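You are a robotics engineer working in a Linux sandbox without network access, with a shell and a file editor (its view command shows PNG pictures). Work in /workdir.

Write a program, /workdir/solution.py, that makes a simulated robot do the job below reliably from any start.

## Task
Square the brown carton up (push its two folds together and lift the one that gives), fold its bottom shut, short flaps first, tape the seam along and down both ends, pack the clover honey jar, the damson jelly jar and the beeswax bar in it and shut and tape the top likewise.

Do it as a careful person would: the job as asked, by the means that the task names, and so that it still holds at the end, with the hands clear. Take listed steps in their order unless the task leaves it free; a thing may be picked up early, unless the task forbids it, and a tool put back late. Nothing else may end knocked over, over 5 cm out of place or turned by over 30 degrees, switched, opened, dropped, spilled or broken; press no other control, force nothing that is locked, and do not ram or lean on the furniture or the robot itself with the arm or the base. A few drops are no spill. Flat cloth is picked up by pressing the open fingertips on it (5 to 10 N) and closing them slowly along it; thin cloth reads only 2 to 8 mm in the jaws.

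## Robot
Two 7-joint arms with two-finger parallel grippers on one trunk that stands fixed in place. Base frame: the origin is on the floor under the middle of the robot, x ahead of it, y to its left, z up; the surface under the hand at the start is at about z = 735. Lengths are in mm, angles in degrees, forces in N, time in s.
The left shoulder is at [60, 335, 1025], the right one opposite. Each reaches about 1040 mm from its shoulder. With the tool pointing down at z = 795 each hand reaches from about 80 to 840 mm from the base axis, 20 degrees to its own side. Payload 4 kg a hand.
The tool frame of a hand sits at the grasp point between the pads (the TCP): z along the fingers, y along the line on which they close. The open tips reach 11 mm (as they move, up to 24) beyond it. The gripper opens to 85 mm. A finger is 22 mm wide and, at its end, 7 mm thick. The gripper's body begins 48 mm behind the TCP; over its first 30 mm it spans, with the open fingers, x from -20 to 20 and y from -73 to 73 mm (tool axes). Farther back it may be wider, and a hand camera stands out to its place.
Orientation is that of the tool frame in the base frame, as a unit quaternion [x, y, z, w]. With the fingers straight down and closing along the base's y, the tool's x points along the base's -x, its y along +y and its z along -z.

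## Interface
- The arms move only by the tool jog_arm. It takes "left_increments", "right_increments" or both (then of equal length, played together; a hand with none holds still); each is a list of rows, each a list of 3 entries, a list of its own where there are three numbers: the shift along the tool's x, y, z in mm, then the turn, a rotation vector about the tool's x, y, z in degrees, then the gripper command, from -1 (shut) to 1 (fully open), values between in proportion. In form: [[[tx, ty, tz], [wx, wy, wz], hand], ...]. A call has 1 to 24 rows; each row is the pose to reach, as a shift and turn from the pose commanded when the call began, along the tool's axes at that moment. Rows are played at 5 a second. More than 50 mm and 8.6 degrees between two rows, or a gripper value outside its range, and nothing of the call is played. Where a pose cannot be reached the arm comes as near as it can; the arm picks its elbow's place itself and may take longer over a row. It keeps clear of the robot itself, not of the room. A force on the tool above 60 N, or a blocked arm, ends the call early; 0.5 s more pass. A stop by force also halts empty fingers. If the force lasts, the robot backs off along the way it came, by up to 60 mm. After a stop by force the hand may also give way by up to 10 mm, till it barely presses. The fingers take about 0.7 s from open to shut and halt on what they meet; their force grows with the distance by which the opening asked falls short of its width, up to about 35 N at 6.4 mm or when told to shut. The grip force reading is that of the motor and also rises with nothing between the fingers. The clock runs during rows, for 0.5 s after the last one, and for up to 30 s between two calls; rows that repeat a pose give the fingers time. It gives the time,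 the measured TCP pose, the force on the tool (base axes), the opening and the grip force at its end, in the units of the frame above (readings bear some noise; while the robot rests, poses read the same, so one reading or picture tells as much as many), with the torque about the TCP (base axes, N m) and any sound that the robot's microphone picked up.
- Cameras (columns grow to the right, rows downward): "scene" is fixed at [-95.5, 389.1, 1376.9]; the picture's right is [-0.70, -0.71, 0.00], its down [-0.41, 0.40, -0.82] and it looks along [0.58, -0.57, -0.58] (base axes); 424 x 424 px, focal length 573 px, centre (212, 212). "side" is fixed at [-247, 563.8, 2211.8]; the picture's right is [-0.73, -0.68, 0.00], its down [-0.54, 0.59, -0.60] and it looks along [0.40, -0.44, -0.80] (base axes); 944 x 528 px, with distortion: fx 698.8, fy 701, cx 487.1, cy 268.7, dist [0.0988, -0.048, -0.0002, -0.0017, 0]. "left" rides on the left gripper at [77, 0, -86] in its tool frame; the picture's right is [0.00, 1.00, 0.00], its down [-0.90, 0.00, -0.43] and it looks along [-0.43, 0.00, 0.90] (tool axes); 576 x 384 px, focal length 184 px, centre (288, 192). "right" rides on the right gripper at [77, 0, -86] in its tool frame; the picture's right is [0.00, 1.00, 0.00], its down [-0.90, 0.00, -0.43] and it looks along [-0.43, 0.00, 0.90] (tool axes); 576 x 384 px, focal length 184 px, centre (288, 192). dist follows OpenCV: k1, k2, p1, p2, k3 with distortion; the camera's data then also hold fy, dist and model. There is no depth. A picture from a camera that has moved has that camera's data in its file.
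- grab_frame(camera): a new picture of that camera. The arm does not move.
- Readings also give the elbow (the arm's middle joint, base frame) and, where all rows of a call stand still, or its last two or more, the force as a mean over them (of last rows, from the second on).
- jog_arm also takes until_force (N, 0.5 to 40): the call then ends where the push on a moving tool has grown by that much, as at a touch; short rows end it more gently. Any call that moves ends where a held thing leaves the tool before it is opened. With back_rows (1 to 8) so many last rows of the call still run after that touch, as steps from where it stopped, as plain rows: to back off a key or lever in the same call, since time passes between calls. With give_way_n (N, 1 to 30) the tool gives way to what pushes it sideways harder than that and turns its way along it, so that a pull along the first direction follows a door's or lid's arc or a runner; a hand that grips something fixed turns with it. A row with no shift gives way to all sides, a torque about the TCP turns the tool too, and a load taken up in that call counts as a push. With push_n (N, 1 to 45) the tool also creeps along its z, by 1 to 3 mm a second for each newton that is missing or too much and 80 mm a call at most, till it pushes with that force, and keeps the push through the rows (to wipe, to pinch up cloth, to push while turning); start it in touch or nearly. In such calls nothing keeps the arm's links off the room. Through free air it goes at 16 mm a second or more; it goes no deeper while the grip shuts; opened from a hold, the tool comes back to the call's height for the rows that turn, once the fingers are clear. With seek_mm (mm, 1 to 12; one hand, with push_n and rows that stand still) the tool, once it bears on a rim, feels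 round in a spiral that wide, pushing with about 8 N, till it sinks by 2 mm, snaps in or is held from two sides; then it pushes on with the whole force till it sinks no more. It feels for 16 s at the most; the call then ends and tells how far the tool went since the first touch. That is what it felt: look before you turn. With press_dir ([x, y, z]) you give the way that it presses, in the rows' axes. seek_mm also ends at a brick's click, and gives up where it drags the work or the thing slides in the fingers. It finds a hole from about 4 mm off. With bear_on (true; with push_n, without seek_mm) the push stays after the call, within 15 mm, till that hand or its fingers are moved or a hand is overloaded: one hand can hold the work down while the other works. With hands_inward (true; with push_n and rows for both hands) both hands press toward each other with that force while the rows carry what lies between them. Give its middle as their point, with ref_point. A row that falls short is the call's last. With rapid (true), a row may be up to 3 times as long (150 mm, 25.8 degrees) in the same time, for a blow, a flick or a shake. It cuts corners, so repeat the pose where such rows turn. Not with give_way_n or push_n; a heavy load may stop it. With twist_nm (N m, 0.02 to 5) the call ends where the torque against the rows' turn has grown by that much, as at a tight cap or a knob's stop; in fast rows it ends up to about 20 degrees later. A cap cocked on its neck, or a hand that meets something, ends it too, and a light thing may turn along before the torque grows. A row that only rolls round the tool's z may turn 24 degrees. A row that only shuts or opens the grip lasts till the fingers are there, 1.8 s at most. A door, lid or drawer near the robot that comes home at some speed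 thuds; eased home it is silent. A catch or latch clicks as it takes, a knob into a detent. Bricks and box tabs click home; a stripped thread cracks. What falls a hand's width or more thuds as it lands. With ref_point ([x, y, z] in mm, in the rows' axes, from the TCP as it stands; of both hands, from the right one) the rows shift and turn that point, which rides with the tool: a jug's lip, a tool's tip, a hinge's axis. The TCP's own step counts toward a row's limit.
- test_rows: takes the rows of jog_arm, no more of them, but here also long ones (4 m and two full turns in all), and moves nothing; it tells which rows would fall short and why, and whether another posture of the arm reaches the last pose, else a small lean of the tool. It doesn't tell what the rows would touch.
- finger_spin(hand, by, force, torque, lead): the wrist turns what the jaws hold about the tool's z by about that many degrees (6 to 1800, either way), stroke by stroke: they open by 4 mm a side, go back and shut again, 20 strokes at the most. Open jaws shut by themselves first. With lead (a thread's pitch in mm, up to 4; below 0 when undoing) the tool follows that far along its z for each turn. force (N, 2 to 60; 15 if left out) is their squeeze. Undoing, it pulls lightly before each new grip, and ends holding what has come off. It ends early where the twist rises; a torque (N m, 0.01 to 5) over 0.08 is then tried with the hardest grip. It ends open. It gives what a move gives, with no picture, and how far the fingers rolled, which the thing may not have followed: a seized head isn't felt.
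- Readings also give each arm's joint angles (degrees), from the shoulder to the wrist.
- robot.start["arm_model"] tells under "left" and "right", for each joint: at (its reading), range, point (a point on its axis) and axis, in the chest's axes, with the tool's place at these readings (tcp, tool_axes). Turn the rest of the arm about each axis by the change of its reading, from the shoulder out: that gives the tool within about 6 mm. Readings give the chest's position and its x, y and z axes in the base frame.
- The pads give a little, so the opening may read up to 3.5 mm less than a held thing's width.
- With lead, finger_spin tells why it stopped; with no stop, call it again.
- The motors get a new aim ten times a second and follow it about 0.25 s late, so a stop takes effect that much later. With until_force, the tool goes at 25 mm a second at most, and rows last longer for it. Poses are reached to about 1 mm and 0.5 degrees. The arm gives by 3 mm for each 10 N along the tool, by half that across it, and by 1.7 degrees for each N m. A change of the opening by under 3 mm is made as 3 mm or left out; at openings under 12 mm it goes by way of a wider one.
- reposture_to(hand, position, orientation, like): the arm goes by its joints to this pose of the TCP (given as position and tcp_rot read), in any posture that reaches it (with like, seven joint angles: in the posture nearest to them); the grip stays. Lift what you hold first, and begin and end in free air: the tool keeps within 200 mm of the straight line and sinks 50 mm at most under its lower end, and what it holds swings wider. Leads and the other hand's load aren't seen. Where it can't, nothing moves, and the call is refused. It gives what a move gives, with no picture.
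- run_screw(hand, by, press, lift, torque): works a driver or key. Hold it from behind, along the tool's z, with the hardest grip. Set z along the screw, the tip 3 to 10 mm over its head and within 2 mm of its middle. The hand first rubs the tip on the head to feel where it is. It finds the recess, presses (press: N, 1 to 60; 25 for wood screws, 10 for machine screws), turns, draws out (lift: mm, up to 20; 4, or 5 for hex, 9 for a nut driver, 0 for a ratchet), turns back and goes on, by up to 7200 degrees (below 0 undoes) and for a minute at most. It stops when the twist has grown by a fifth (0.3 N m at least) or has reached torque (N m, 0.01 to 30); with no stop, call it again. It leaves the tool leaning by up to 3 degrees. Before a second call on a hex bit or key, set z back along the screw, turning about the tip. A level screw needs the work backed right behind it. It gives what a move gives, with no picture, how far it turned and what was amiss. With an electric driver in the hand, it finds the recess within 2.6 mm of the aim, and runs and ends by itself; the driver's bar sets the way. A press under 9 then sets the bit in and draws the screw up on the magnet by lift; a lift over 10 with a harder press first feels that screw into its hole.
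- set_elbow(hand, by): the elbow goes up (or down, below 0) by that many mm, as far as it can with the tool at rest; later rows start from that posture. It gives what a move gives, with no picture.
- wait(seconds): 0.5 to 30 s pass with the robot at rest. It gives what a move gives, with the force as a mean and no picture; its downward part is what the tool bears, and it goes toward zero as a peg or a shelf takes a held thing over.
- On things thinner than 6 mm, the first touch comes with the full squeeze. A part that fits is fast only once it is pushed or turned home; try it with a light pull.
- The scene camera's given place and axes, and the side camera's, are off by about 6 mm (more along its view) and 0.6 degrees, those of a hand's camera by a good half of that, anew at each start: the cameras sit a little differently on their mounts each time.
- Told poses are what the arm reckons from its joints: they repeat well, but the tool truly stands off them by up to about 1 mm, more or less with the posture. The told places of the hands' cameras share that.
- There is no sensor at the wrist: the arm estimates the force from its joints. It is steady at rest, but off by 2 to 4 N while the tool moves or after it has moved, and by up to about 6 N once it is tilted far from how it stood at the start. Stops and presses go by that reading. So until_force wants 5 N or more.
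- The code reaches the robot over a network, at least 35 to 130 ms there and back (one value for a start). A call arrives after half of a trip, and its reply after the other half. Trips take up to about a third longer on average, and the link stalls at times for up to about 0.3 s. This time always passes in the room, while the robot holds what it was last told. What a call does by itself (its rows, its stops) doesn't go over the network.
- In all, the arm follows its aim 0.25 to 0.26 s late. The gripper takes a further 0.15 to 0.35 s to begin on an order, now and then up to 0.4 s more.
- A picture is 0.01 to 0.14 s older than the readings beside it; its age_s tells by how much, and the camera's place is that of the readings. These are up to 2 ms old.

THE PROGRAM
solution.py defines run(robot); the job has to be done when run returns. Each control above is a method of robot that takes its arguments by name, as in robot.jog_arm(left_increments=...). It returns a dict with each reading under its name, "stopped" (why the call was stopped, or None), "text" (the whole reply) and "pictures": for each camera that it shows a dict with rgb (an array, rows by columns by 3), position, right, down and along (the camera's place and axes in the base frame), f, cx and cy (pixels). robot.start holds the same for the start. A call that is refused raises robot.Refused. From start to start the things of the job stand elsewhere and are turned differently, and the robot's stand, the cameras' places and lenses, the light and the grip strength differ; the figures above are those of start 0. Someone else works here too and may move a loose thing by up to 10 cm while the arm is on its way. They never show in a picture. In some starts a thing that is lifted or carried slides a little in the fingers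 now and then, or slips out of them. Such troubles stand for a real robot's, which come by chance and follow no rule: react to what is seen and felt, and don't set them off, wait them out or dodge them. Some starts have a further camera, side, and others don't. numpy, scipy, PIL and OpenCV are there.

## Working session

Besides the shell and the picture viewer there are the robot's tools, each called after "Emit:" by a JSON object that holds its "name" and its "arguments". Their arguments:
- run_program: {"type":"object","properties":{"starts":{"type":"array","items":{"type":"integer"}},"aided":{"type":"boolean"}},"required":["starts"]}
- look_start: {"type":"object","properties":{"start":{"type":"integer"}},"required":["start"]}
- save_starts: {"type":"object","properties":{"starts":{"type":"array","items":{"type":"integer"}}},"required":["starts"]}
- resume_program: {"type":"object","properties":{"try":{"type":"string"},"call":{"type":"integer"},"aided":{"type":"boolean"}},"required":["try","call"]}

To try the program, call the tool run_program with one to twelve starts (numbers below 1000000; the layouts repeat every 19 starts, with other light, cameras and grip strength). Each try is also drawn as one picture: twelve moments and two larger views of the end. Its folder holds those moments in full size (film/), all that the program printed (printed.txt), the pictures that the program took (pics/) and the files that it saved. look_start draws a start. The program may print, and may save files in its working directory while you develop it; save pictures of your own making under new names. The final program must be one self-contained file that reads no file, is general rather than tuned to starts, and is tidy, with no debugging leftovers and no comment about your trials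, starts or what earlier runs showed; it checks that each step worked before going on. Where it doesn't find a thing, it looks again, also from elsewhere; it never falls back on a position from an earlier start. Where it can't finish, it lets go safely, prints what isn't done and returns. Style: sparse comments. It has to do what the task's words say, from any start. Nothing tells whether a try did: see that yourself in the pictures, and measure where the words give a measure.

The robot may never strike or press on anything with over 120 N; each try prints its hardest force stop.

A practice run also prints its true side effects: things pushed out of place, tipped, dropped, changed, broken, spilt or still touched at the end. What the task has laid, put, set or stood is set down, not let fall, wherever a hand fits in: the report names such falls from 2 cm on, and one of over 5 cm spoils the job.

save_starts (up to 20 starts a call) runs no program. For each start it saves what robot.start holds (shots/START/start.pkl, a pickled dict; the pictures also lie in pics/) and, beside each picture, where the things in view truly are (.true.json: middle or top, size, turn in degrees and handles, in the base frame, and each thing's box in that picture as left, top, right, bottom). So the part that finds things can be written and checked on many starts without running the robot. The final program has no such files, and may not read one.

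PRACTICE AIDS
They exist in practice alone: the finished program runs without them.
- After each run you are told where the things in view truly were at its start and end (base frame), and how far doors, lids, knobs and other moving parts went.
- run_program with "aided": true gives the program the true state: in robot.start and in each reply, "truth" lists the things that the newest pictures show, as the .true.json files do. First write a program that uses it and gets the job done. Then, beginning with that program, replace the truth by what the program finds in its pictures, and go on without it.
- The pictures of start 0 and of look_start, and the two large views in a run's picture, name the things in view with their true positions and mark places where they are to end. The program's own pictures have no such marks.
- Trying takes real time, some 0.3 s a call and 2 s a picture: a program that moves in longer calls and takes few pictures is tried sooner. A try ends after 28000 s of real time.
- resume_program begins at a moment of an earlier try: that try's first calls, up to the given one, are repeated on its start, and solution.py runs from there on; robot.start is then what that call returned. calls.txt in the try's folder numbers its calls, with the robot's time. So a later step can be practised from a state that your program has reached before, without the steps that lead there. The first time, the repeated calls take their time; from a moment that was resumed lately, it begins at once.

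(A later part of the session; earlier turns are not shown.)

View /workdir/v/all_scene.png

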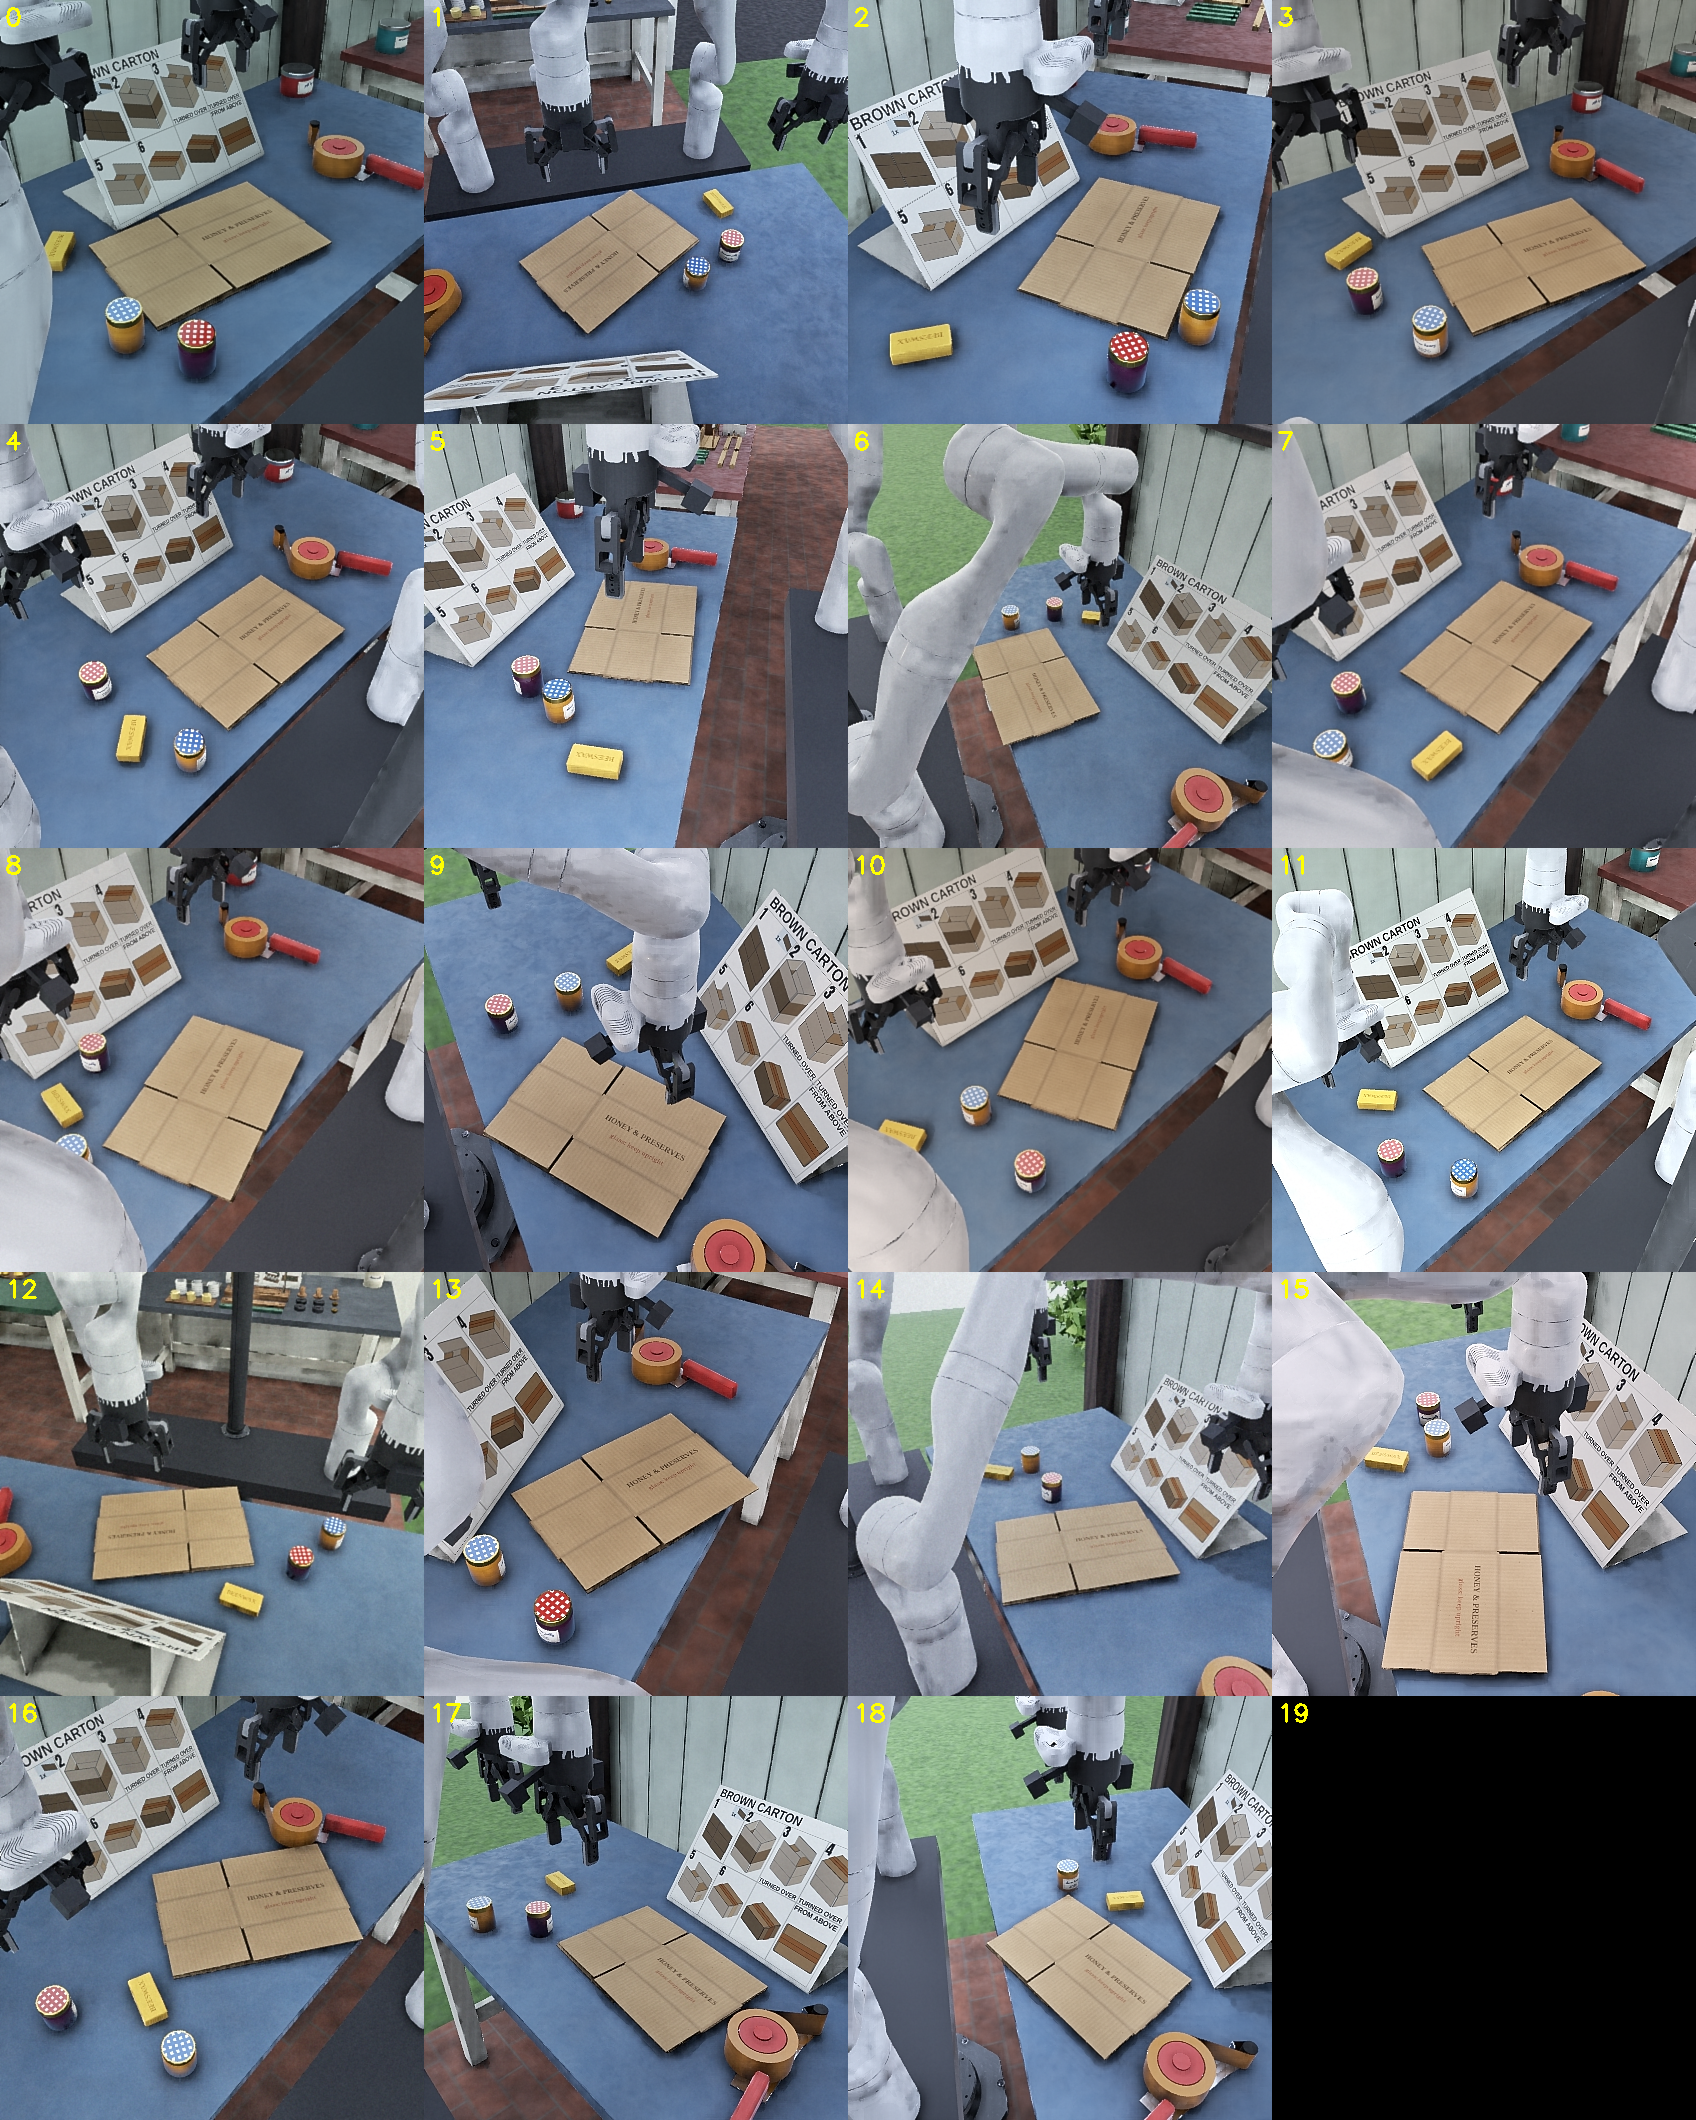

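View /workdir/v/all_right.png

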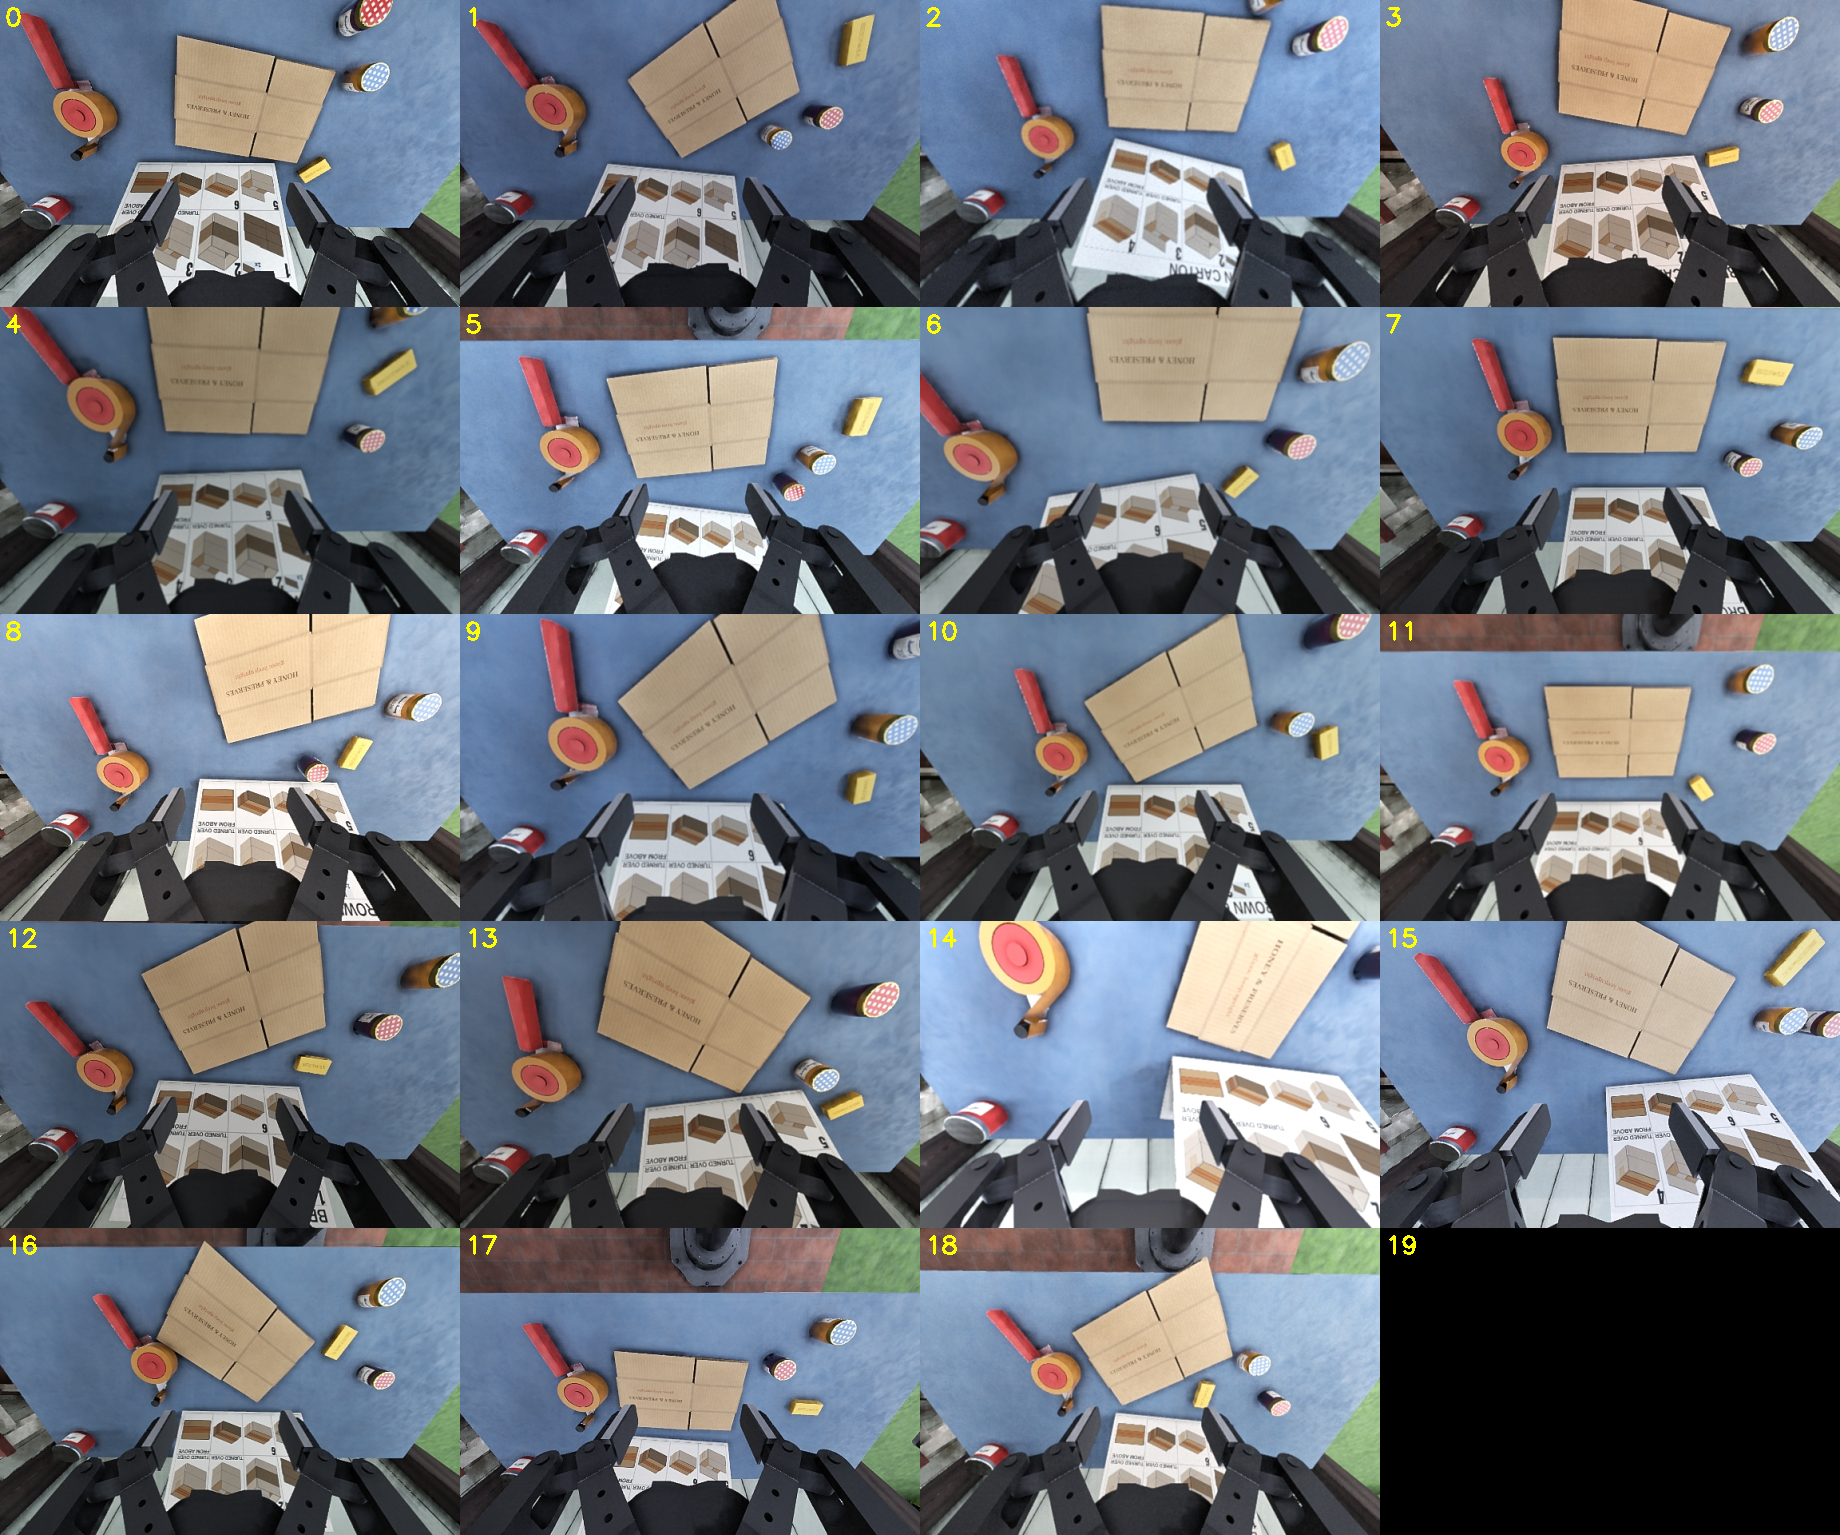

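```bash
cd /workdir; python3 -c "
import json,glob,pickle
for i in range(19):
    T={}
    for f in glob.glob(f'shots/{i}/pics/*.true.json'):
        for t in json.load(open(f))['things']: T[t['name']]=t
    d=pickle.load(open(f'shots/{i}/start.pkl','rb'))
    print(i, list(d['pictures']), d['left_position'], d['right_position'], d['chest position'], d['pictures']['scene']['position'], d['pictures']['right']['f'], d['pictures']['left']['f'])
    for n,t in T.items():
        if 'size' in t: print('   ',n,t.get('centre',t.get('top')),t['size'],t['yaw'])
    if i==0: print(json.dumps(T,indent=0).replace('\n',''))
"
```

```text
0 ['scene', 'right', 'left', 'side'] [441.4, 126.7, 1079.1] [496.6, -220.3, 1054.6] [-0.1, -0.1, 1024.8] [ -95.5  389.1 1376.9] 184.5 184.5
    brown carton [499.0, -106.0, 737.0] [220.0, 101.0, 4.0] -100.0
    clover honey jar [410.0, 66.0, 768.0] [54.0, 54.0, 66.0] 76.0
    brown carton inside [455.0, -98.0, 813.0] [208.0, 138.0] -100.0
    damson jelly jar [304.0, 23.0, 768.0] [54.0, 54.0, 66.0] 44.0
    beeswax bar [659.0, 30.0, 747.0] [85.0, 42.0, 24.0] 131.0
    carton leaflet [738.0, -299.0, 868.0] [420.0, 193.0, 265.0] -90.0
{"brown carton": {"name": "brown carton","centre": [499.0,-106.0,737.0],"size": [220.0,101.0,4.0],"yaw": -100.0,"tilt": 0,"foot_top_z": [735.0,738.0]},"clover honey jar": {"name": "clover honey jar","centre": [410.0,66.0,768.0],"size": [54.0,54.0,66.0],"yaw": 76.0,"tilt": 0,"foot_top_z": [735.0,801.0],"box": [242,114,272,144]},"brown carton inside": {"name": "brown carton inside","top": [455.0,-98.0,813.0],"size": [208.0,138.0],"yaw": -100.0},"damson jelly jar": {"name": "damson jelly jar","centre": [304.0,23.0,768.0],"size": [54.0,54.0,66.0],"yaw": 44.0,"tilt": 0,"foot_top_z": [735.0,801.0],"box": [209,43,248,85]},"beeswax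 bar": {"name": "beeswax bar","centre": [659.0,30.0,747.0],"size": [85.0,42.0,24.0],"yaw": 131.0,"tilt": 0,"foot_top_z": [735.0,759.0],"box": [236,208,269,238]},"brown carton back wall": {"name": "brown carton back wall","centre": [473.0,-254.0,746.0],"moves": "turns","axis": [-0.98,0.17,0.0],"pivot": [454.0,-362.0,744.0],"now": 178.0,"shut_open": [90.0,0.0],"box": [64,123,175,184]},"brown carton back top flap": {"name": "brown carton back top flap","centre": [560.0,-269.0,746.0],"handles": [[590.0,-274.0,746.0]],"moves": "turns","axis": [0.17,0.98,0.0],"pivot": [523.0,-262.0,746.0],"now": 0.0,"shut_open": [90.0,0.0],"box": [80,169,176,209]},"brown carton back bottom flap": {"name": "brown carton back bottom flap","centre": [385.0,-238.0,746.0],"handles": [[350.0,-268.0,746.0]],"moves": "turns","axis": [-0.17,-0.98,0.0],"pivot": [423.0,-245.0,746.0],"now": 0.0,"shut_open": [90.0,0.0],"box": [52,84,169,142]},"brown carton right bottom flap": {"name": "brown carton right bottom flap","centre": [383.0,-273.0,739.0],"handles": [[358.0,-245.0,739.0]],"moves": "turns","axis": [0.17,0.98,-0.03],"pivot": [421.0,-280.0,739.0],"now": -0.0,"shut_open": [90.0,0.0]},"carton leaflet": {"name": "carton leaflet","centre": [738.0,-299.0,868.0],"size": [420.0,193.0,265.0],"yaw": -90.0,"tilt": 0,"foot_top_z": [735.0,1000.0],"box": [0,216,220,365]},"brown carton front top flap": {"name": "brown carton front top flap","centre": [586.0,-121.0,737.0],"handles": [[616.0,-127.0,737.0]],"moves": "turns","axis": [-0.17,-0.98,0.0],"pivot": [549.0,-115.0,737.0],"now": 0.0,"shut_open": [90.0,0.0],"box": [173,183,235,216]},"brown carton left wall": {"name": "brown carton left wall","centre": [505.0,-71.0,743.0],"moves": "turns","axis": [-0.98,0.17,0.0],"pivot": [492.0,-145.0,744.0],"now": 2.0,"shut_open":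 [90.0,0.0],"box": [170,144,238,191]},"brown carton left top flap": {"name": "brown carton left top flap","centre": [589.0,-86.0,743.0],"handles": [[618.0,-91.0,743.0]],"moves": "turns","axis": [0.17,0.98,-0.03],"pivot": [551.0,-80.0,743.0],"now": 0.0,"shut_open": [90.0,0.0],"box": [175,182,235,215]},"brown carton front bottom flap": {"name": "brown carton front bottom flap","centre": [411.0,-90.0,737.0],"handles": [[388.0,-50.0,737.0]],"moves": "turns","axis": [0.17,0.98,0.0],"pivot": [449.0,-97.0,737.0],"now": 0.0,"shut_open": [90.0,0.0],"box": [137,99,239,149]},"brown carton left bottom flap": {"name": "brown carton left bottom flap","centre": [421.0,-57.0,743.0],"handles": [[388.0,-75.0,744.0]],"moves": "turns","axis": [-0.17,-0.98,0.03],"pivot": [459.0,-63.0,743.0],"now": 0.0,"shut_open": [90.0,0.0],"box": [168,107,239,155]}}
1 ['scene', 'right', 'left', 'side'] [461.5, 353.2, 1071.5] [454.1, -71.2, 1075.4] [-0.0, 0.1, 1024.7] [ 982.1  -87.9 1523.3] 184.5 184.5
    brown carton [350.0, 59.0, 737.0] [220.0, 101.0, 4.0] -59.0
    clover honey jar [514.0, 164.0, 768.0] [54.0, 54.0, 66.0] -23.0
    brown carton inside [311.0, 36.0, 813.0] [208.0, 138.0] -59.0
    damson jelly jar [458.0, 269.0, 768.0] [54.0, 54.0, 66.0] 63.0
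    beeswax bar [298.0, 303.0, 747.0] [85.0, 42.0, 24.0] 15.0
    carton leaflet [736.0, -140.0, 868.0] [420.0, 193.0, 265.0] -97.0
2 ['scene', 'right', 'left', 'side'] [434.4, 150.3, 1055.2] [464.9, -280.9, 1075.7] [-0.2, 0.1, 1025.0] [ 202.5  567.9 1377.6] 184.5 184.5
    brown carton [393.0, -129.0, 737.0] [220.0, 101.0, 4.0] -93.0
    clover honey jar [236.0, -46.0, 768.0] [54.0, 54.0, 66.0] 11.0
    brown carton inside [348.0, -126.0, 813.0] [208.0, 138.0] -93.0
    damson jelly jar [311.0, 73.0, 768.0] [54.0, 54.0, 66.0] 42.0
    beeswax bar [600.0, 133.0, 747.0] [85.0, 42.0, 24.0] 35.0
    carton leaflet [692.0, -204.0, 868.0] [420.0, 193.0, 265.0] -105.0
3 ['scene', 'right', 'left', 'side'] [435.0, 149.4, 1053.4] [475.1, -264.0, 1070.8] [0.0, 0.0, 1024.7] [-156.1  300.1 1384.7] 184.5 184.5
    brown carton [399.0, -126.0, 737.0] [220.0, 101.0, 4.0] -100.0
    clover honey jar [320.0, 67.0, 768.0] [54.0, 54.0, 66.0] -147.0
    brown carton inside [355.0, -117.0, 813.0] [208.0, 138.0] -100.0
    damson jelly jar [464.0, 112.0, 768.0] [54.0, 54.0, 66.0] -32.0
    beeswax bar [608.0, 82.0, 747.0] [85.0, 42.0, 24.0] 107.0
    carton leaflet [723.0, -201.0, 868.0] [420.0, 193.0, 265.0] -85.0
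4 ['scene', 'right', 'left', 'side'] [449.2, 97.5, 1065.9] [469.1, -275.5, 1039.1] [0.2, 0.1, 1024.8] [ -62.2  272.6 1519.8] 184.5 184.5
    brown carton [368.0, -175.0, 737.0] [220.0, 101.0, 4.0] -92.0
    clover honey jar [254.0, 26.0, 768.0] [54.0, 54.0, 66.0] -52.0
    brown carton inside [324.0, -174.0, 813.0] [208.0, 138.0] -92.0
    damson jelly jar [498.0, 52.0, 768.0] [54.0, 54.0, 66.0] -81.0
    beeswax bar [360.0, 75.0, 747.0] [85.0, 42.0, 24.0] 131.0
    carton leaflet [711.0, -269.0, 868.0] [420.0, 193.0, 265.0] -88.0
    red tape gun [394.0, -581.0, 764.0] [307.0, 125.0, 58.0] 23.0
5 ['scene', 'right', 'left', 'side'] [438.9, 137.5, 1080.1] [500.3, -211.6, 1016.7] [0.1, 0.1, 1024.7] [ 308.9  581.6 1340.1] 184.5 184.5
    brown carton [497.0, -128.0, 737.0] [220.0, 101.0, 4.0] -84.0
    clover honey jar [581.0, 99.0, 768.0] [54.0, 54.0, 66.0] -84.0
    brown carton inside [453.0, -133.0, 813.0] [208.0, 138.0] -84.0
    damson jelly jar [664.0, 55.0, 768.0] [54.0, 54.0, 66.0] 117.0
    beeswax bar [481.0, 190.0, 747.0] [85.0, 42.0, 24.0] 5.0
6 ['scene', 'right', 'left', 'side'] [473.3, 332.5, 1028.1] [535.3, -94.6, 988.0] [0.0, 0.1, 1024.8] [ 194.1 -677.4 1495.1] 184.5 184.5
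    brown carton [392.0, 60.0, 737.0] [220.0, 101.0, 4.0] -90.0
    clover honey jar [414.0, 227.0, 768.0] [54.0, 54.0, 66.0] 62.0
    brown carton inside [347.0, 60.0, 813.0] [208.0, 138.0] -90.0
    damson jelly jar [560.0, 214.0, 768.0] [54.0, 54.0, 66.0] 101.0
    beeswax bar [678.0, 147.0, 747.0] [85.0, 42.0, 24.0] -32.0
    carton leaflet [792.0, -161.0, 868.0] [420.0, 193.0, 265.0] -79.0
7 ['scene', 'right', 'left', 'side'] [424.7, 177.3, 1071.5] [459.6, -290.3, 1044.9] [0.0, -0.0, 1024.6] [  20.8  377.  1497.1] 184.5 184.5
    brown carton [412.0, -151.0, 737.0] [220.0, 101.0, 4.0] -90.0
    clover honey jar [482.0, 173.0, 768.0] [54.0, 54.0, 66.0] -95.0
    brown carton inside [367.0, -151.0, 813.0] [208.0, 138.0] -90.0
    damson jelly jar [558.0, 68.0, 768.0] [54.0, 54.0, 66.0] 1.0
    beeswax bar [346.0, 61.0, 747.0] [85.0, 42.0, 24.0] 84.0
    red tape gun [444.0, -513.0, 764.0] [307.0, 125.0, 58.0] 5.0
    carton leaflet [759.0, -200.0, 868.0] [420.0, 193.0, 265.0] -90.0
8 ['scene', 'right', 'left', 'side'] [431.1, 160.1, 1076.3] [491.2, -233.1, 1038.9] [-0.1, 0.1, 1024.7] [ -21.1  369.2 1530.9] 184.5 184.5
    brown carton [345.0, -27.0, 737.0] [220.0, 101.0, 4.0] -76.0
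    clover honey jar [443.0, 163.0, 768.0] [54.0, 54.0, 66.0] -12.0
    brown carton inside [302.0, -38.0, 813.0] [208.0, 138.0] -76.0
    damson jelly jar [595.0, -20.0, 768.0] [54.0, 54.0, 66.0] -171.0
    beeswax bar [561.0, 97.0, 747.0] [85.0, 42.0, 24.0] 168.0
    carton leaflet [748.0, -127.0, 868.0] [420.0, 193.0, 265.0] -92.0
    red tape gun [568.0, -547.0, 764.0] [307.0, 125.0, 58.0] 5.0
9 ['scene', 'right', 'left', 'side'] [375.9, 16.3, 1054.5] [491.9, -389.0, 996.2] [-0.1, 0.1, 1025.0] [ 293.5 -736.2 1613.5] 184.5 184.5
    brown carton [388.0, -251.0, 737.0] [220.0, 101.0, 4.0] -56.0
    clover honey jar [478.0, -10.0, 768.0] [54.0, 54.0, 66.0] 118.0
    brown carton inside [352.0, -276.0, 813.0] [208.0, 138.0] -56.0
    damson jelly jar [334.0, -8.0, 768.0] [54.0, 54.0, 66.0] 57.0
    beeswax bar [634.0, 48.0, 747.0] [85.0, 42.0, 24.0] -162.0
    red tape gun [471.0, -614.0, 764.0] [307.0, 125.0, 58.0] -11.0
    carton leaflet [784.0, -343.0, 868.0] [420.0, 193.0, 265.0] -91.0
10 ['scene', 'right', 'left', 'side'] [512.7, 181.8, 1010.6] [492.5, -232.5, 1042.8] [-0.0, -0.0, 1024.8] [ -32.6  355.5 1593.1] 184.5 184.5
    brown carton [417.0, -99.0, 737.0] [220.0, 101.0, 4.0] -63.0
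    clover honey jar [469.0, 111.0, 768.0] [54.0, 54.0, 66.0] 164.0
    brown carton inside [378.0, -119.0, 813.0] [208.0, 138.0] -63.0
    damson jelly jar [293.0, 125.0, 768.0] [54.0, 54.0, 66.0] 174.0
    beeswax bar [527.0, 252.0, 747.0] [85.0, 42.0, 24.0] 30.0
    carton leaflet [759.0, -150.0, 868.0] [420.0, 193.0, 265.0] -90.0
    red tape gun [511.0, -469.0, 764.0] [307.0, 125.0, 58.0] 3.0
11 ['scene', 'right', 'left', 'side'] [533.2, 106.5, 1016.4] [452.0, -301.7, 1074.3] [0.1, -0.1, 1024.8] [-142.   445.5 1766.5] 184.5 184.5
    brown carton [480.0, -205.0, 737.0] [220.0, 101.0, 4.0] -90.0
    clover honey jar [343.0, 15.0, 768.0] [54.0, 54.0, 66.0] 177.0
    brown carton inside [435.0, -205.0, 813.0] [208.0, 138.0] -90.0
    damson jelly jar [483.0, 87.0, 768.0] [54.0, 54.0, 66.0] 68.0
    beeswax bar [649.0, 0.0, 747.0] [85.0, 42.0, 24.0] 41.0
12 ['scene', 'right', 'left', 'side'] [484.7, 320.0, 1058.1] [449.5, -95.1, 1034.2] [0.0, -0.1, 1024.7] [ 918.3  161.8 1497.9] 184.5 184.5
    brown carton [343.0, 0.0, 737.0] [220.0, 101.0, 4.0] -69.0
    clover honey jar [313.0, 308.0, 768.0] [54.0, 54.0, 66.0] 173.0
    brown carton inside [302.0, -17.0, 813.0] [208.0, 138.0] -69.0
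    damson jelly jar [414.0, 241.0, 768.0] [54.0, 54.0, 66.0] -74.0
    beeswax bar [520.0, 132.0, 747.0] [85.0, 42.0, 24.0] 82.0
    carton leaflet [684.0, -97.0, 868.0] [420.0, 193.0, 265.0] -92.0
    red tape gun [508.0, -447.0, 764.0] [307.0, 125.0, 58.0] 24.0
13 ['scene', 'right', 'left', 'side'] [504.1, 203.0, 986.8] [497.7, -218.2, 987.1] [-0.1, -0.0, 1024.7] [ 106.3  428.  1518.3] 184.5 184.5
    brown carton [472.0, -126.0, 737.0] [220.0, 101.0, 4.0] -116.0
    clover honey jar [563.0, 66.0, 768.0] [54.0, 54.0, 66.0] -37.0
    brown carton inside [432.0, -106.0, 813.0] [208.0, 138.0] -116.0
    damson jelly jar [414.0, 99.0, 768.0] [54.0, 54.0, 66.0] 169.0
    beeswax bar [667.0, 196.0, 747.0] [85.0, 42.0, 24.0] -54.0
    carton leaflet [746.0, -117.0, 868.0] [420.0, 193.0, 265.0] -82.0
    red tape gun [531.0, -538.0, 764.0] [307.0, 125.0, 58.0] -14.0
14 ['scene', 'right', 'left', 'side'] [441.5, 128.9, 1043.4] [563.6, -395.2, 991.4] [-0.1, 0.0, 1024.7] [  61.2 -732.8 1342.6] 184.5 184.5
    brown carton [323.0, -162.0, 737.0] [220.0, 101.0, 4.0] -17.0
    clover honey jar [436.0, 174.0, 768.0] [54.0, 54.0, 66.0] -170.0
    brown carton inside [310.0, -205.0, 813.0] [208.0, 138.0] -17.0
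    damson jelly jar [426.0, 15.0, 768.0] [54.0, 54.0, 66.0] -87.0
    beeswax bar [337.0, 189.0, 747.0] [85.0, 42.0, 24.0] 137.0
    carton leaflet [723.0, -143.0, 868.0] [420.0, 193.0, 265.0] -97.0
    red tape gun [387.0, -609.0, 764.0] [307.0, 125.0, 58.0] 11.0
15 ['scene', 'right', 'left', 'side'] [519.8, 158.8, 1017.3] [470.7, -271.6, 1051.4] [0.1, 0.1, 1024.8] [ 251.3 -681.6 1519.4] 184.5 184.5
    brown carton [428.0, -140.0, 737.0] [220.0, 101.0, 4.0] -111.0
    clover honey jar [437.0, 109.0, 768.0] [54.0, 54.0, 66.0] 63.0
    brown carton inside [387.0, -124.0, 813.0] [208.0, 138.0] -111.0
    damson jelly jar [444.0, 205.0, 768.0] [54.0, 54.0, 66.0] -12.0
    beeswax bar [323.0, 107.0, 747.0] [85.0, 42.0, 24.0] -31.0
    carton leaflet [701.0, -67.0, 868.0] [420.0, 193.0, 265.0] -85.0
16 ['scene', 'right', 'left', 'side'] [451.5, 86.2, 1091.4] [440.7, -317.8, 1077.2] [-0.1, 0.1, 1024.8] [  92.1  220.3 1552. ] 184.5 184.5
    clover honey jar [325.0, 24.0, 768.0] [54.0, 54.0, 66.0] 59.0
    brown carton inside [441.0, -212.0, 813.0] [208.0, 138.0] -126.0
    damson jelly jar [532.0, 102.0, 768.0] [54.0, 54.0, 66.0] 0.0
    beeswax bar [440.0, -16.0, 747.0] [85.0, 42.0, 24.0] -23.0
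    red tape gun [464.0, -550.0, 764.0] [307.0, 125.0, 58.0] 22.0
    carton leaflet [779.0, -277.0, 868.0] [420.0, 193.0, 265.0] -91.0
17 ['scene', 'right', 'left', 'side'] [504.3, 203.0, 1012.5] [444.6, -116.5, 1045.1] [-0.2, -0.0, 1024.7] [  94.4 -641.1 1343.8] 184.5 184.5
    brown carton [612.0, -71.0, 737.0] [220.0, 101.0, 4.0] -95.0
    clover honey jar [412.0, 215.0, 768.0] [54.0, 54.0, 66.0] -101.0
    brown carton inside [568.0, -67.0, 813.0] [208.0, 138.0] -95.0
    damson jelly jar [498.0, 113.0, 768.0] [54.0, 54.0, 66.0] 60.0
    beeswax bar [643.0, 248.0, 747.0] [85.0, 42.0, 24.0] 86.0
18 ['scene', 'right', 'left', 'side'] [479.6, 255.6, 996.9] [438.2, -139.2, 1062.3] [-0.1, -0.1, 1024.8] [ 247.  -654.2 1410.9] 184.5 184.5
    brown carton [412.0, -56.0, 737.0] [220.0, 101.0, 4.0] -63.0
    clover honey jar [483.0, 136.0, 768.0] [54.0, 54.0, 66.0] 15.0
    brown carton inside [372.0, -76.0, 813.0] [208.0, 138.0] -63.0
    damson jelly jar [612.0, 239.0, 768.0] [54.0, 54.0, 66.0] -117.0
    beeswax bar [598.0, 31.0, 747.0] [85.0, 42.0, 24.0] 172.0
```

```bash
mkdir -p /workdir/dev && cd /workdir/dev && cat > lib0.py <<'EOF'
import math, json, pickle
import numpy as np
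import cv2
from scipy.spatial.transform import Rotation as Rot, Slerp

np.set_printoptions(precision=1, suppress=True, linewidth=200)
HANDS = ('left', 'right')
X, Y, Z = np.eye(3)

def unit(v):
    v = np.asarray(v, float)
    return v / np.linalg.norm(v)

def rot(axis, deg):
    return Rot.from_rotvec(unit(axis) * math.radians(deg)).as_matrix()

def frame(z, x=None, y=None):
    z = unit(z)
    if x is not None:
        x = unit(np.asarray(x, float) - z * np.dot(x, z))
        y = np.cross(z, x)
    else:
        y = unit(np.asarray(y, float) - z * np.dot(y, z))
        x = np.cross(y, z)
    return np.column_stack([x, y, z])

DOWN = frame(-Z, x=-X)

def angle(Ra, Rb):
    return math.degrees(Rot.from_matrix(Ra.T @ Rb).magnitude())

class Bot:
    def __init__(s, robot):
        s.r = robot
        s.last = robot.start
        s.cmd = {}
        s.grip = {}
        s.n = 0
        s.verbose = True
        for h in HANDS:
            s.sync(h)
            s.grip[h] = float(np.clip(s.last[h + '_finger_gap'] / 42.5 - 1, -1, 1))
    def pos(s, h): return np.array(s.last[h + '_position'], float)
    def ori(s, h): return Rot.from_quat(s.last[h + '_tcp_rot']).as_matrix()
    def force(s, h): return np.array(s.last[h + '_force'], float)
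    def gap(s, h): return s.last[h + '_finger_gap']
    def sync(s, h): s.cmd[h] = (s.pos(h), s.ori(h))
    def show(s, tag=''):
        L = s.last
        print(f"[{tag}] t={L['clock']}", 'STOP ' + str(L['stopped']) if L.get('stopped') else '')
        for h in HANDS:
            print('    ', h[0], s.pos(h), 'e', s.cmd[h][0] - s.pos(h), round(angle(s.cmd[h][1], s.ori(h)), 1), 'F', s.force(h), 'T', np.round(L[h + '_torque'], 2).tolist(), 'gap', L[h + '_finger_gap'], L[h + '_grip_force'], 'q', np.round(L[h + '_joint angles']).astype(int).tolist())
    def rows(s, h, poses):
        p0, R0 = s.cmd[h]
        return [[(R0.T @ (p - p0)).tolist(), np.degrees(Rot.from_matrix(R0.T @ R).as_rotvec()).tolist(), float(g)] for p, R, g in poses]
    def play(s, tracks, tag='', **kw):
        n = max(len(t) for t in tracks.values())
        tracks = {h: list(t) + [t[-1]] * (n - len(t)) for h, t in tracks.items()}
        k = -(-n // 24); per = -(-n // k)
        for i in range(0, n, per):
            args = {h + '_increments': s.rows(h, t[i:i + per]) for h, t in tracks.items()}
            s.last = s.r.jog_arm(**args, **kw)
            for h, t in tracks.items():
                p, R, g = t[i:i + per][-1]
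                s.cmd[h] = (np.array(p, float), R); s.grip[h] = g
            if s.last['stopped'] or 'push_n' in kw or 'give_way_n' in kw:
                for h in tracks: s.sync(h)
            if s.last['stopped']: break
        if s.verbose: s.show(tag)
        return s.last['stopped']
    def line(s, a, b, g, step=40., turn=7., n=None):
        if n is None:
            n = max(1, math.ceil(np.linalg.norm(b[0] - a[0]) / step), math.ceil(angle(a[1], b[1]) / turn))
        w = Rot.from_matrix(a[1].T @ b[1]).as_rotvec()
        return [(a[0] + (b[0] - a[0]) * k / n, a[1] @ Rot.from_rotvec(w * k / n).as_matrix(), g) for k in range(1, n + 1)]
    def track(s, h, ways, step=40., turn=7.):
        cur, g, out = s.cmd[h], s.grip[h], []
        for w in ways:
            w = tuple(w) + (None,) * (3 - len(w))
            p = cur[0] if w[0] is None else np.array(w[0], float)
            R = cur[1] if w[1] is None else w[1]
            g = g if w[2] is None else w[2]
            out += s.line(cur, (p, R), g, step, turn)
            cur = (p, R)
        return out
    def go(s, h, *ways, step=40., turn=7., tag='', **kw):
        return s.play({h: s.track(h, ways, step, turn)}, tag=tag, **kw)
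    def go2(s, L, Rr, step=40., turn=7., tag='', **kw):
        return s.play({'left': s.track('left', L, step, turn), 'right': s.track('right', Rr, step, turn)}, tag=tag, **kw)
    def snap(s, cam, name=None):
        r = s.r.grab_frame(camera=cam)
        p = r['pictures'][cam]
        s.shot = r
        if name:
            cv2.imwrite(f'{name}.png', p['rgb'][:, :, ::-1])
            pickle.dump(dict(pic=p, truth=r.get('truth'), last={k: v for k, v in s.last.items() if k != 'pictures'}), open(f'{name}.pkl', 'wb'))
        return p

def gcmd(mm): return mm / 42.5 - 1

def truth(reply):
    t = reply['truth']
    if isinstance(t, dict): t = t.get('things', t)
    return {x['name']: x for x in t}

def lookat(target, cam, up_hint):
    """tool pose whose camera sits at cam and looks at target; up_hint = picture's up"""
    a = unit(np.asarray(target, float) - cam)
    d = -unit(np.asarray(up_hint, float) - a * np.dot(up_hint, a))
    Rc = np.column_stack([np.cross(d, a), d, a])
    Ct = np.column_stack([[0, 1, 0], unit([-0.903, 0, -0.43]), unit([-0.43, 0, 0.903])])
    R = Rc @ Ct.T
    return np.asarray(cam, float) - R @ np.array([77., 0, -86]), R
EOF
cat > e1.py <<'EOF'
def run(robot):
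    b = Bot(robot)
    print(type(robot.start['truth']), [m for m in dir(robot) if not m.startswith('_')])
    T = truth(robot.start)
    gun = T['red tape gun']; print(gun)
    print(T.keys())
    lf = np.array(T['carton leaflet']['centre'])
    for i,(dy,dz) in enumerate([(0,0),(100,0),(-100,0)]):
        p, R = lookat(lf + [0,dy,0], lf + [-170, dy, 130], -Z)
        print(p, R)
        b.go('right', (p, R), tag='leaf')
        if i==0: print(b.last['text'], b.last.keys())
        b.snap('right', f'leaf{i}')
    g = np.array(gun['centre'])
    yaw = gun['yaw']; ux = rot(Z,yaw)@X; uy = rot(Z,yaw)@Y
    b.go('right', (b.cmd['right'][0]+[-80,0,60], DOWN))
    views = [(g, g+[0,0,200]-ux*10), (g+ux*100, g+ux*60+[0,0,150]), (g-ux*20, g-ux*50+[0,0,150]), (g+ux*110, g+ux*90+uy*90+[0,0,130]), (g+ux*110, g+ux*90-uy*90+[0,0,130]), (g+ux*10, g+uy*110+[0,0,130]), (g+ux*10, g-uy*110+[0,0,130])]
    for i,(t,c) in enumerate(views):
        p, R = lookat(t, c, -ux)
        print(p)
        b.go('right', (p, R), tag='gun')
        b.snap('right', f'gun{i}')
EOF
cat > mk.sh <<'EOF'
#!/bin/bash
cd /workdir/dev; cat "$@" > /workdir/solution.py
EOF
chmod +x mk.sh; ./mk.sh lib0.py e1.py
```

```text
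(no output)
```

Emit:
{"name": "run_program", "arguments": {"starts": [7], "aided": true}}

```text
start 7: the program ran to its end; ended at 23 s after 21 calls; force stops 0; side effects: none; picture: runs/002_start7/film.png
truly, at the start (base frame, mm): brown carton middle [412.0, -151.0, 737.0], turned -90.0 degrees; clover honey jar middle [482.0, 173.0, 768.0], turned -95.0 degrees; brown carton inside top [367.0, -151.0, 813.0], turned -90.0 degrees; damson jelly jar middle [558.0, 68.0, 768.0], turned 1.0 degrees; beeswax bar middle [346.0, 61.0, 747.0], turned 84.0 degrees; brown carton back top flap middle [500.0, -302.0, 746.0], turned to 0.0 degrees (shut 90.0, open 0.0); brown carton back wall middle [411.0, -301.0, 746.0], turned to 178.0 degrees (shut 90.0, open 0.0); brown carton back bottom flap middle [322.0, -300.0, 746.0], turned to 0.0 degrees (shut 90.0, open 0.0); brown carton front top flap middle [501.0, -152.0, 737.0], turned to 0.0 degrees (shut 90.0, open 0.0); brown carton left top flap middle [497.0, -117.0, 743.0], turned to 0.0 degrees (shut 90.0, open 0.0); brown carton left wall middle [412.0, -116.0, 743.0], turned to 2.0 degrees (shut 90.0, open 0.0); red tape gun middle [444.0, -513.0, 764.0], turned 5.0 degrees; brown carton front bottom flap middle [323.0, -150.0, 737.0], turned to 0.0 degrees (shut 90.0, open 0.0); brown carton left bottom flap middle [327.0, -115.0, 743.0], turned to 0.0 degrees (shut 90.0, open 0.0); carton leaflet middle [759.0, -200.0, 868.0], turned -90.0 degrees
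truly, at the end (base frame, mm): brown carton middle [410.0, -149.0, 737.0], turned -91.0 degrees; clover honey jar middle [482.0, 173.0, 768.0], turned -95.0 degrees; brown carton inside top [365.0, -148.0, 813.0], turned -91.0 degrees; damson jelly jar middle [558.0, 68.0, 768.0], turned 1.0 degrees; beeswax bar middle [346.0, 61.0, 747.0], turned 84.0 degrees; red tape gun middle [471.0, -508.0, 764.0], turned -19.0 degrees; brown carton right top flap middle [490.0, -336.0, 739.0], turned to -0.0 degrees (shut 90.0, open 0.0); brown carton right wall middle [405.0, -334.0, 739.0], turned to 2.0 degrees (shut 90.0, open 0.0); brown carton back top flap middle [495.0, -301.0, 746.0], turned to 0.4 degrees (shut 90.0, open 0.0); brown carton back wall middle [406.0, -299.0, 746.0], turned to 178.0 degrees (shut 90.0, open 0.0); brown carton right bottom flap middle [320.0, -332.0, 739.0], turned to 0.0 degrees (shut 90.0, open 0.0); brown carton back bottom flap middle [317.0, -297.0, 746.0], turned to 0.0 degrees (shut 90.0, open 0.0); brown carton front top flap middle [498.0, -151.0, 737.0], turned to 0.0 degrees (shut 90.0, open 0.0); brown carton left top flap middle [495.0, -116.0, 743.0], turned to 0.0 degrees (shut 90.0, open 0.0); brown carton front bottom flap middle [321.0, -147.0, 737.0], turned to 0.0 degrees (shut 90.0, open 0.0); carton leaflet middle [759.0, -200.0, 868.0], turned -90.0 degrees
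truly, parts that move: brown carton back top flap turns from 90 (shut) to 0 (open) degrees: 0 at the start, 0 to 0.4 on the way, 0.4 at the end; brown carton back wall turns from 90 (shut) to 0 (open) degrees: 178 at the start, 178 to 178 on the way, 178 at the end; brown carton back bottom flap turns from 90 (shut) to 0 (open) degrees: 0 at the start, 0 to 0 on the way, 0 at the end; brown carton front top flap turns from 90 (shut) to 0 (open) degrees: 0 at the start, 0 to 0 on the way, 0 at the end; brown carton left top flap turns from 90 (shut) to 0 (open) degrees: 0 at the start, 0 to 0 on the way, 0 at the end; brown carton left wall turns from 90 (shut) to 0 (open) degrees: 2 at the start, 2 to 2 on the way, 2 at the end; brown carton front bottom flap turns from 90 (shut) to 0 (open) degrees: 0 at the start, 0 to 0 on the way, 0 at the end; brown carton left bottom flap turns from 90 (shut) to 0 (open) degrees: 0 at the start, 0 to 0 on the way, 0 at the end
.6  177.1 1071.6] e [ 0.1  0.2 -0.1] 0.0 F [-0.5  2.2 -0.2] T [-0.27, -0.1, -0.05] gap 85.1 0.0 q [-6, 15, -37, 87, 9, 80, 148]
     r [ 616.6 -300.6 1016.8] e [ 0.1  0.6 -0.2] 0.3 F [ 1.4 -0.6 -0.3] T [0.11, 0.33, 0.19] gap 85.1 0.0 q [-24, 51, -70, 60, 47, 95, 148]
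[ 471.9 -510.6  855. ]
[gun] t=8.9 
     l [ 424.7  177.2 1071.6] e [ 0.   0.1 -0.1] 0.0 F [-0.5  2.   0. ] T [-0.3, -0.16, -0.03] gap 85.1 0.0 q [-6, 15, -37, 87, 9, 80, 148]
     r [ 470.6 -510.8  854.9] e [1.3 0.2 0.1] 0.2 F [ 0.3  1.5 -0.2] T [-0.12, 0.19, 0.2] gap 85.1 0.0 q [-47, 62, -64, 78, 51, 96, 166]
[ 563.5 -502.5  815.4]
[gun] t=10.3 
     l [ 424.6  177.2 1071.6] e [ 0.1  0.1 -0.1] 0.0 F [-0.8  1.8  0. ] T [-0.28, -0.18, -0.03] gap 85.1 0.0 q [-6, 15, -37, 87, 9, 80, 148]
     r [ 563.8 -502.7  814.9] e [-0.3  0.2  0.5] 0.4 F [-0.9  0.3 -0.8] T [-0.03, 0.02, 0.19] gap 85.1 0.0 q [-43, 67, -65, 72, 57, 86, 166]
[ 447.6 -512.7  811.8]
[gun] t=11.8 
     l [ 424.6  177.  1071.5] e [0.1 0.3 0. ] 0.0 F [-1.5  1.3  0.3] T [-0.21, -0.32, 0.02] gap 85.1 0.0 q [-6, 15, -37, 87, 9, 80, 148]
     r [ 446.7 -513.4  812.6] e [ 0.9  0.7 -0.8] 0.3 F [ 1.6  2.1 -0.5] T [-0.17, 0.31, 0.19] gap 85.1 0.0 q [-56, 62, -67, 94, 56, 81, 160]
[ 577.1 -471.5  807. ]
[gun] t=13.5 
     l [ 424.4  177.2 1071.6] e [ 0.3  0.1 -0.1] 0.0 F [-1.9  0.8  1.1] T [-0.13, -0.3, 0.04] gap 85.1 0.0 q [-6, 15, -37, 88, 9, 80, 148]
     r [ 576.3 -472.1  807.3] e [ 0.8  0.6 -0.3] 0.4 F [-0.6  2.3  0.4] T [-0.27, -0.2, 0.21] gap 85.1 0.1 q [-18, 68, -48, 70, 69, 97, 142]
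[ 582.3 -530.8  807. ]
[gun] t=16.3 
     l [ 424.7  177.1 1071.7] e [ 0.   0.2 -0.2] 0.0 F [-2.   0.8  1.1] T [-0.12, -0.33, 0.08] gap 85.1 0.1 q [-6, 15, -37, 87, 9, 80, 148]
     r [ 579.  -512.9  807. ] e [  3.3 -17.9   0. ] 21.1 F [-1.5 -0.1 -0.7] T [0.15, 0.06, 0.04] gap 85.1 0.0 q [-40, 90, -104, 48, 84, 117, 175]
[ 479.4 -469.9  811.1]
[gun] t=19.3 
     l [ 424.6  177.3 1071.6] e [ 0.1  0.  -0.1] 0.0 F [-1.7  1.2  1.1] T [-0.19, -0.29, 0.03] gap 85.1 0.0 q [-6, 15, -37, 87, 9, 80, 148]
     r [ 479.8 -454.5  791.4] e [ -0.4 -15.4  19.7] 20.9 F [ 2.   0.4 10. ] T [0.56, -0.72, 0.02] gap 84.4 0.1 q [-5, 71, -34, 86, 69, 102, 111]
[ 486.3 -549.3  811.1]
[gun] t=22.5 
     l [ 424.7  177.  1071.7] e [ 0.   0.3 -0.2] 0.0 F [-1.9  1.5  1.6] T [-0.28, -0.32, -0.02] gap 85.1 0.0 q [-6, 15, -37, 87, 9, 80, 148]
     r [ 483.4 -529.7  814.6] e [  2.9 -19.6  -3.5] 20.8 F [-0.9  0.7 -0.2] T [0.04, 0.03, 0.19] gap 85.1 0.1 q [-54, 82, -84, 64, 59, 108, 176]
```

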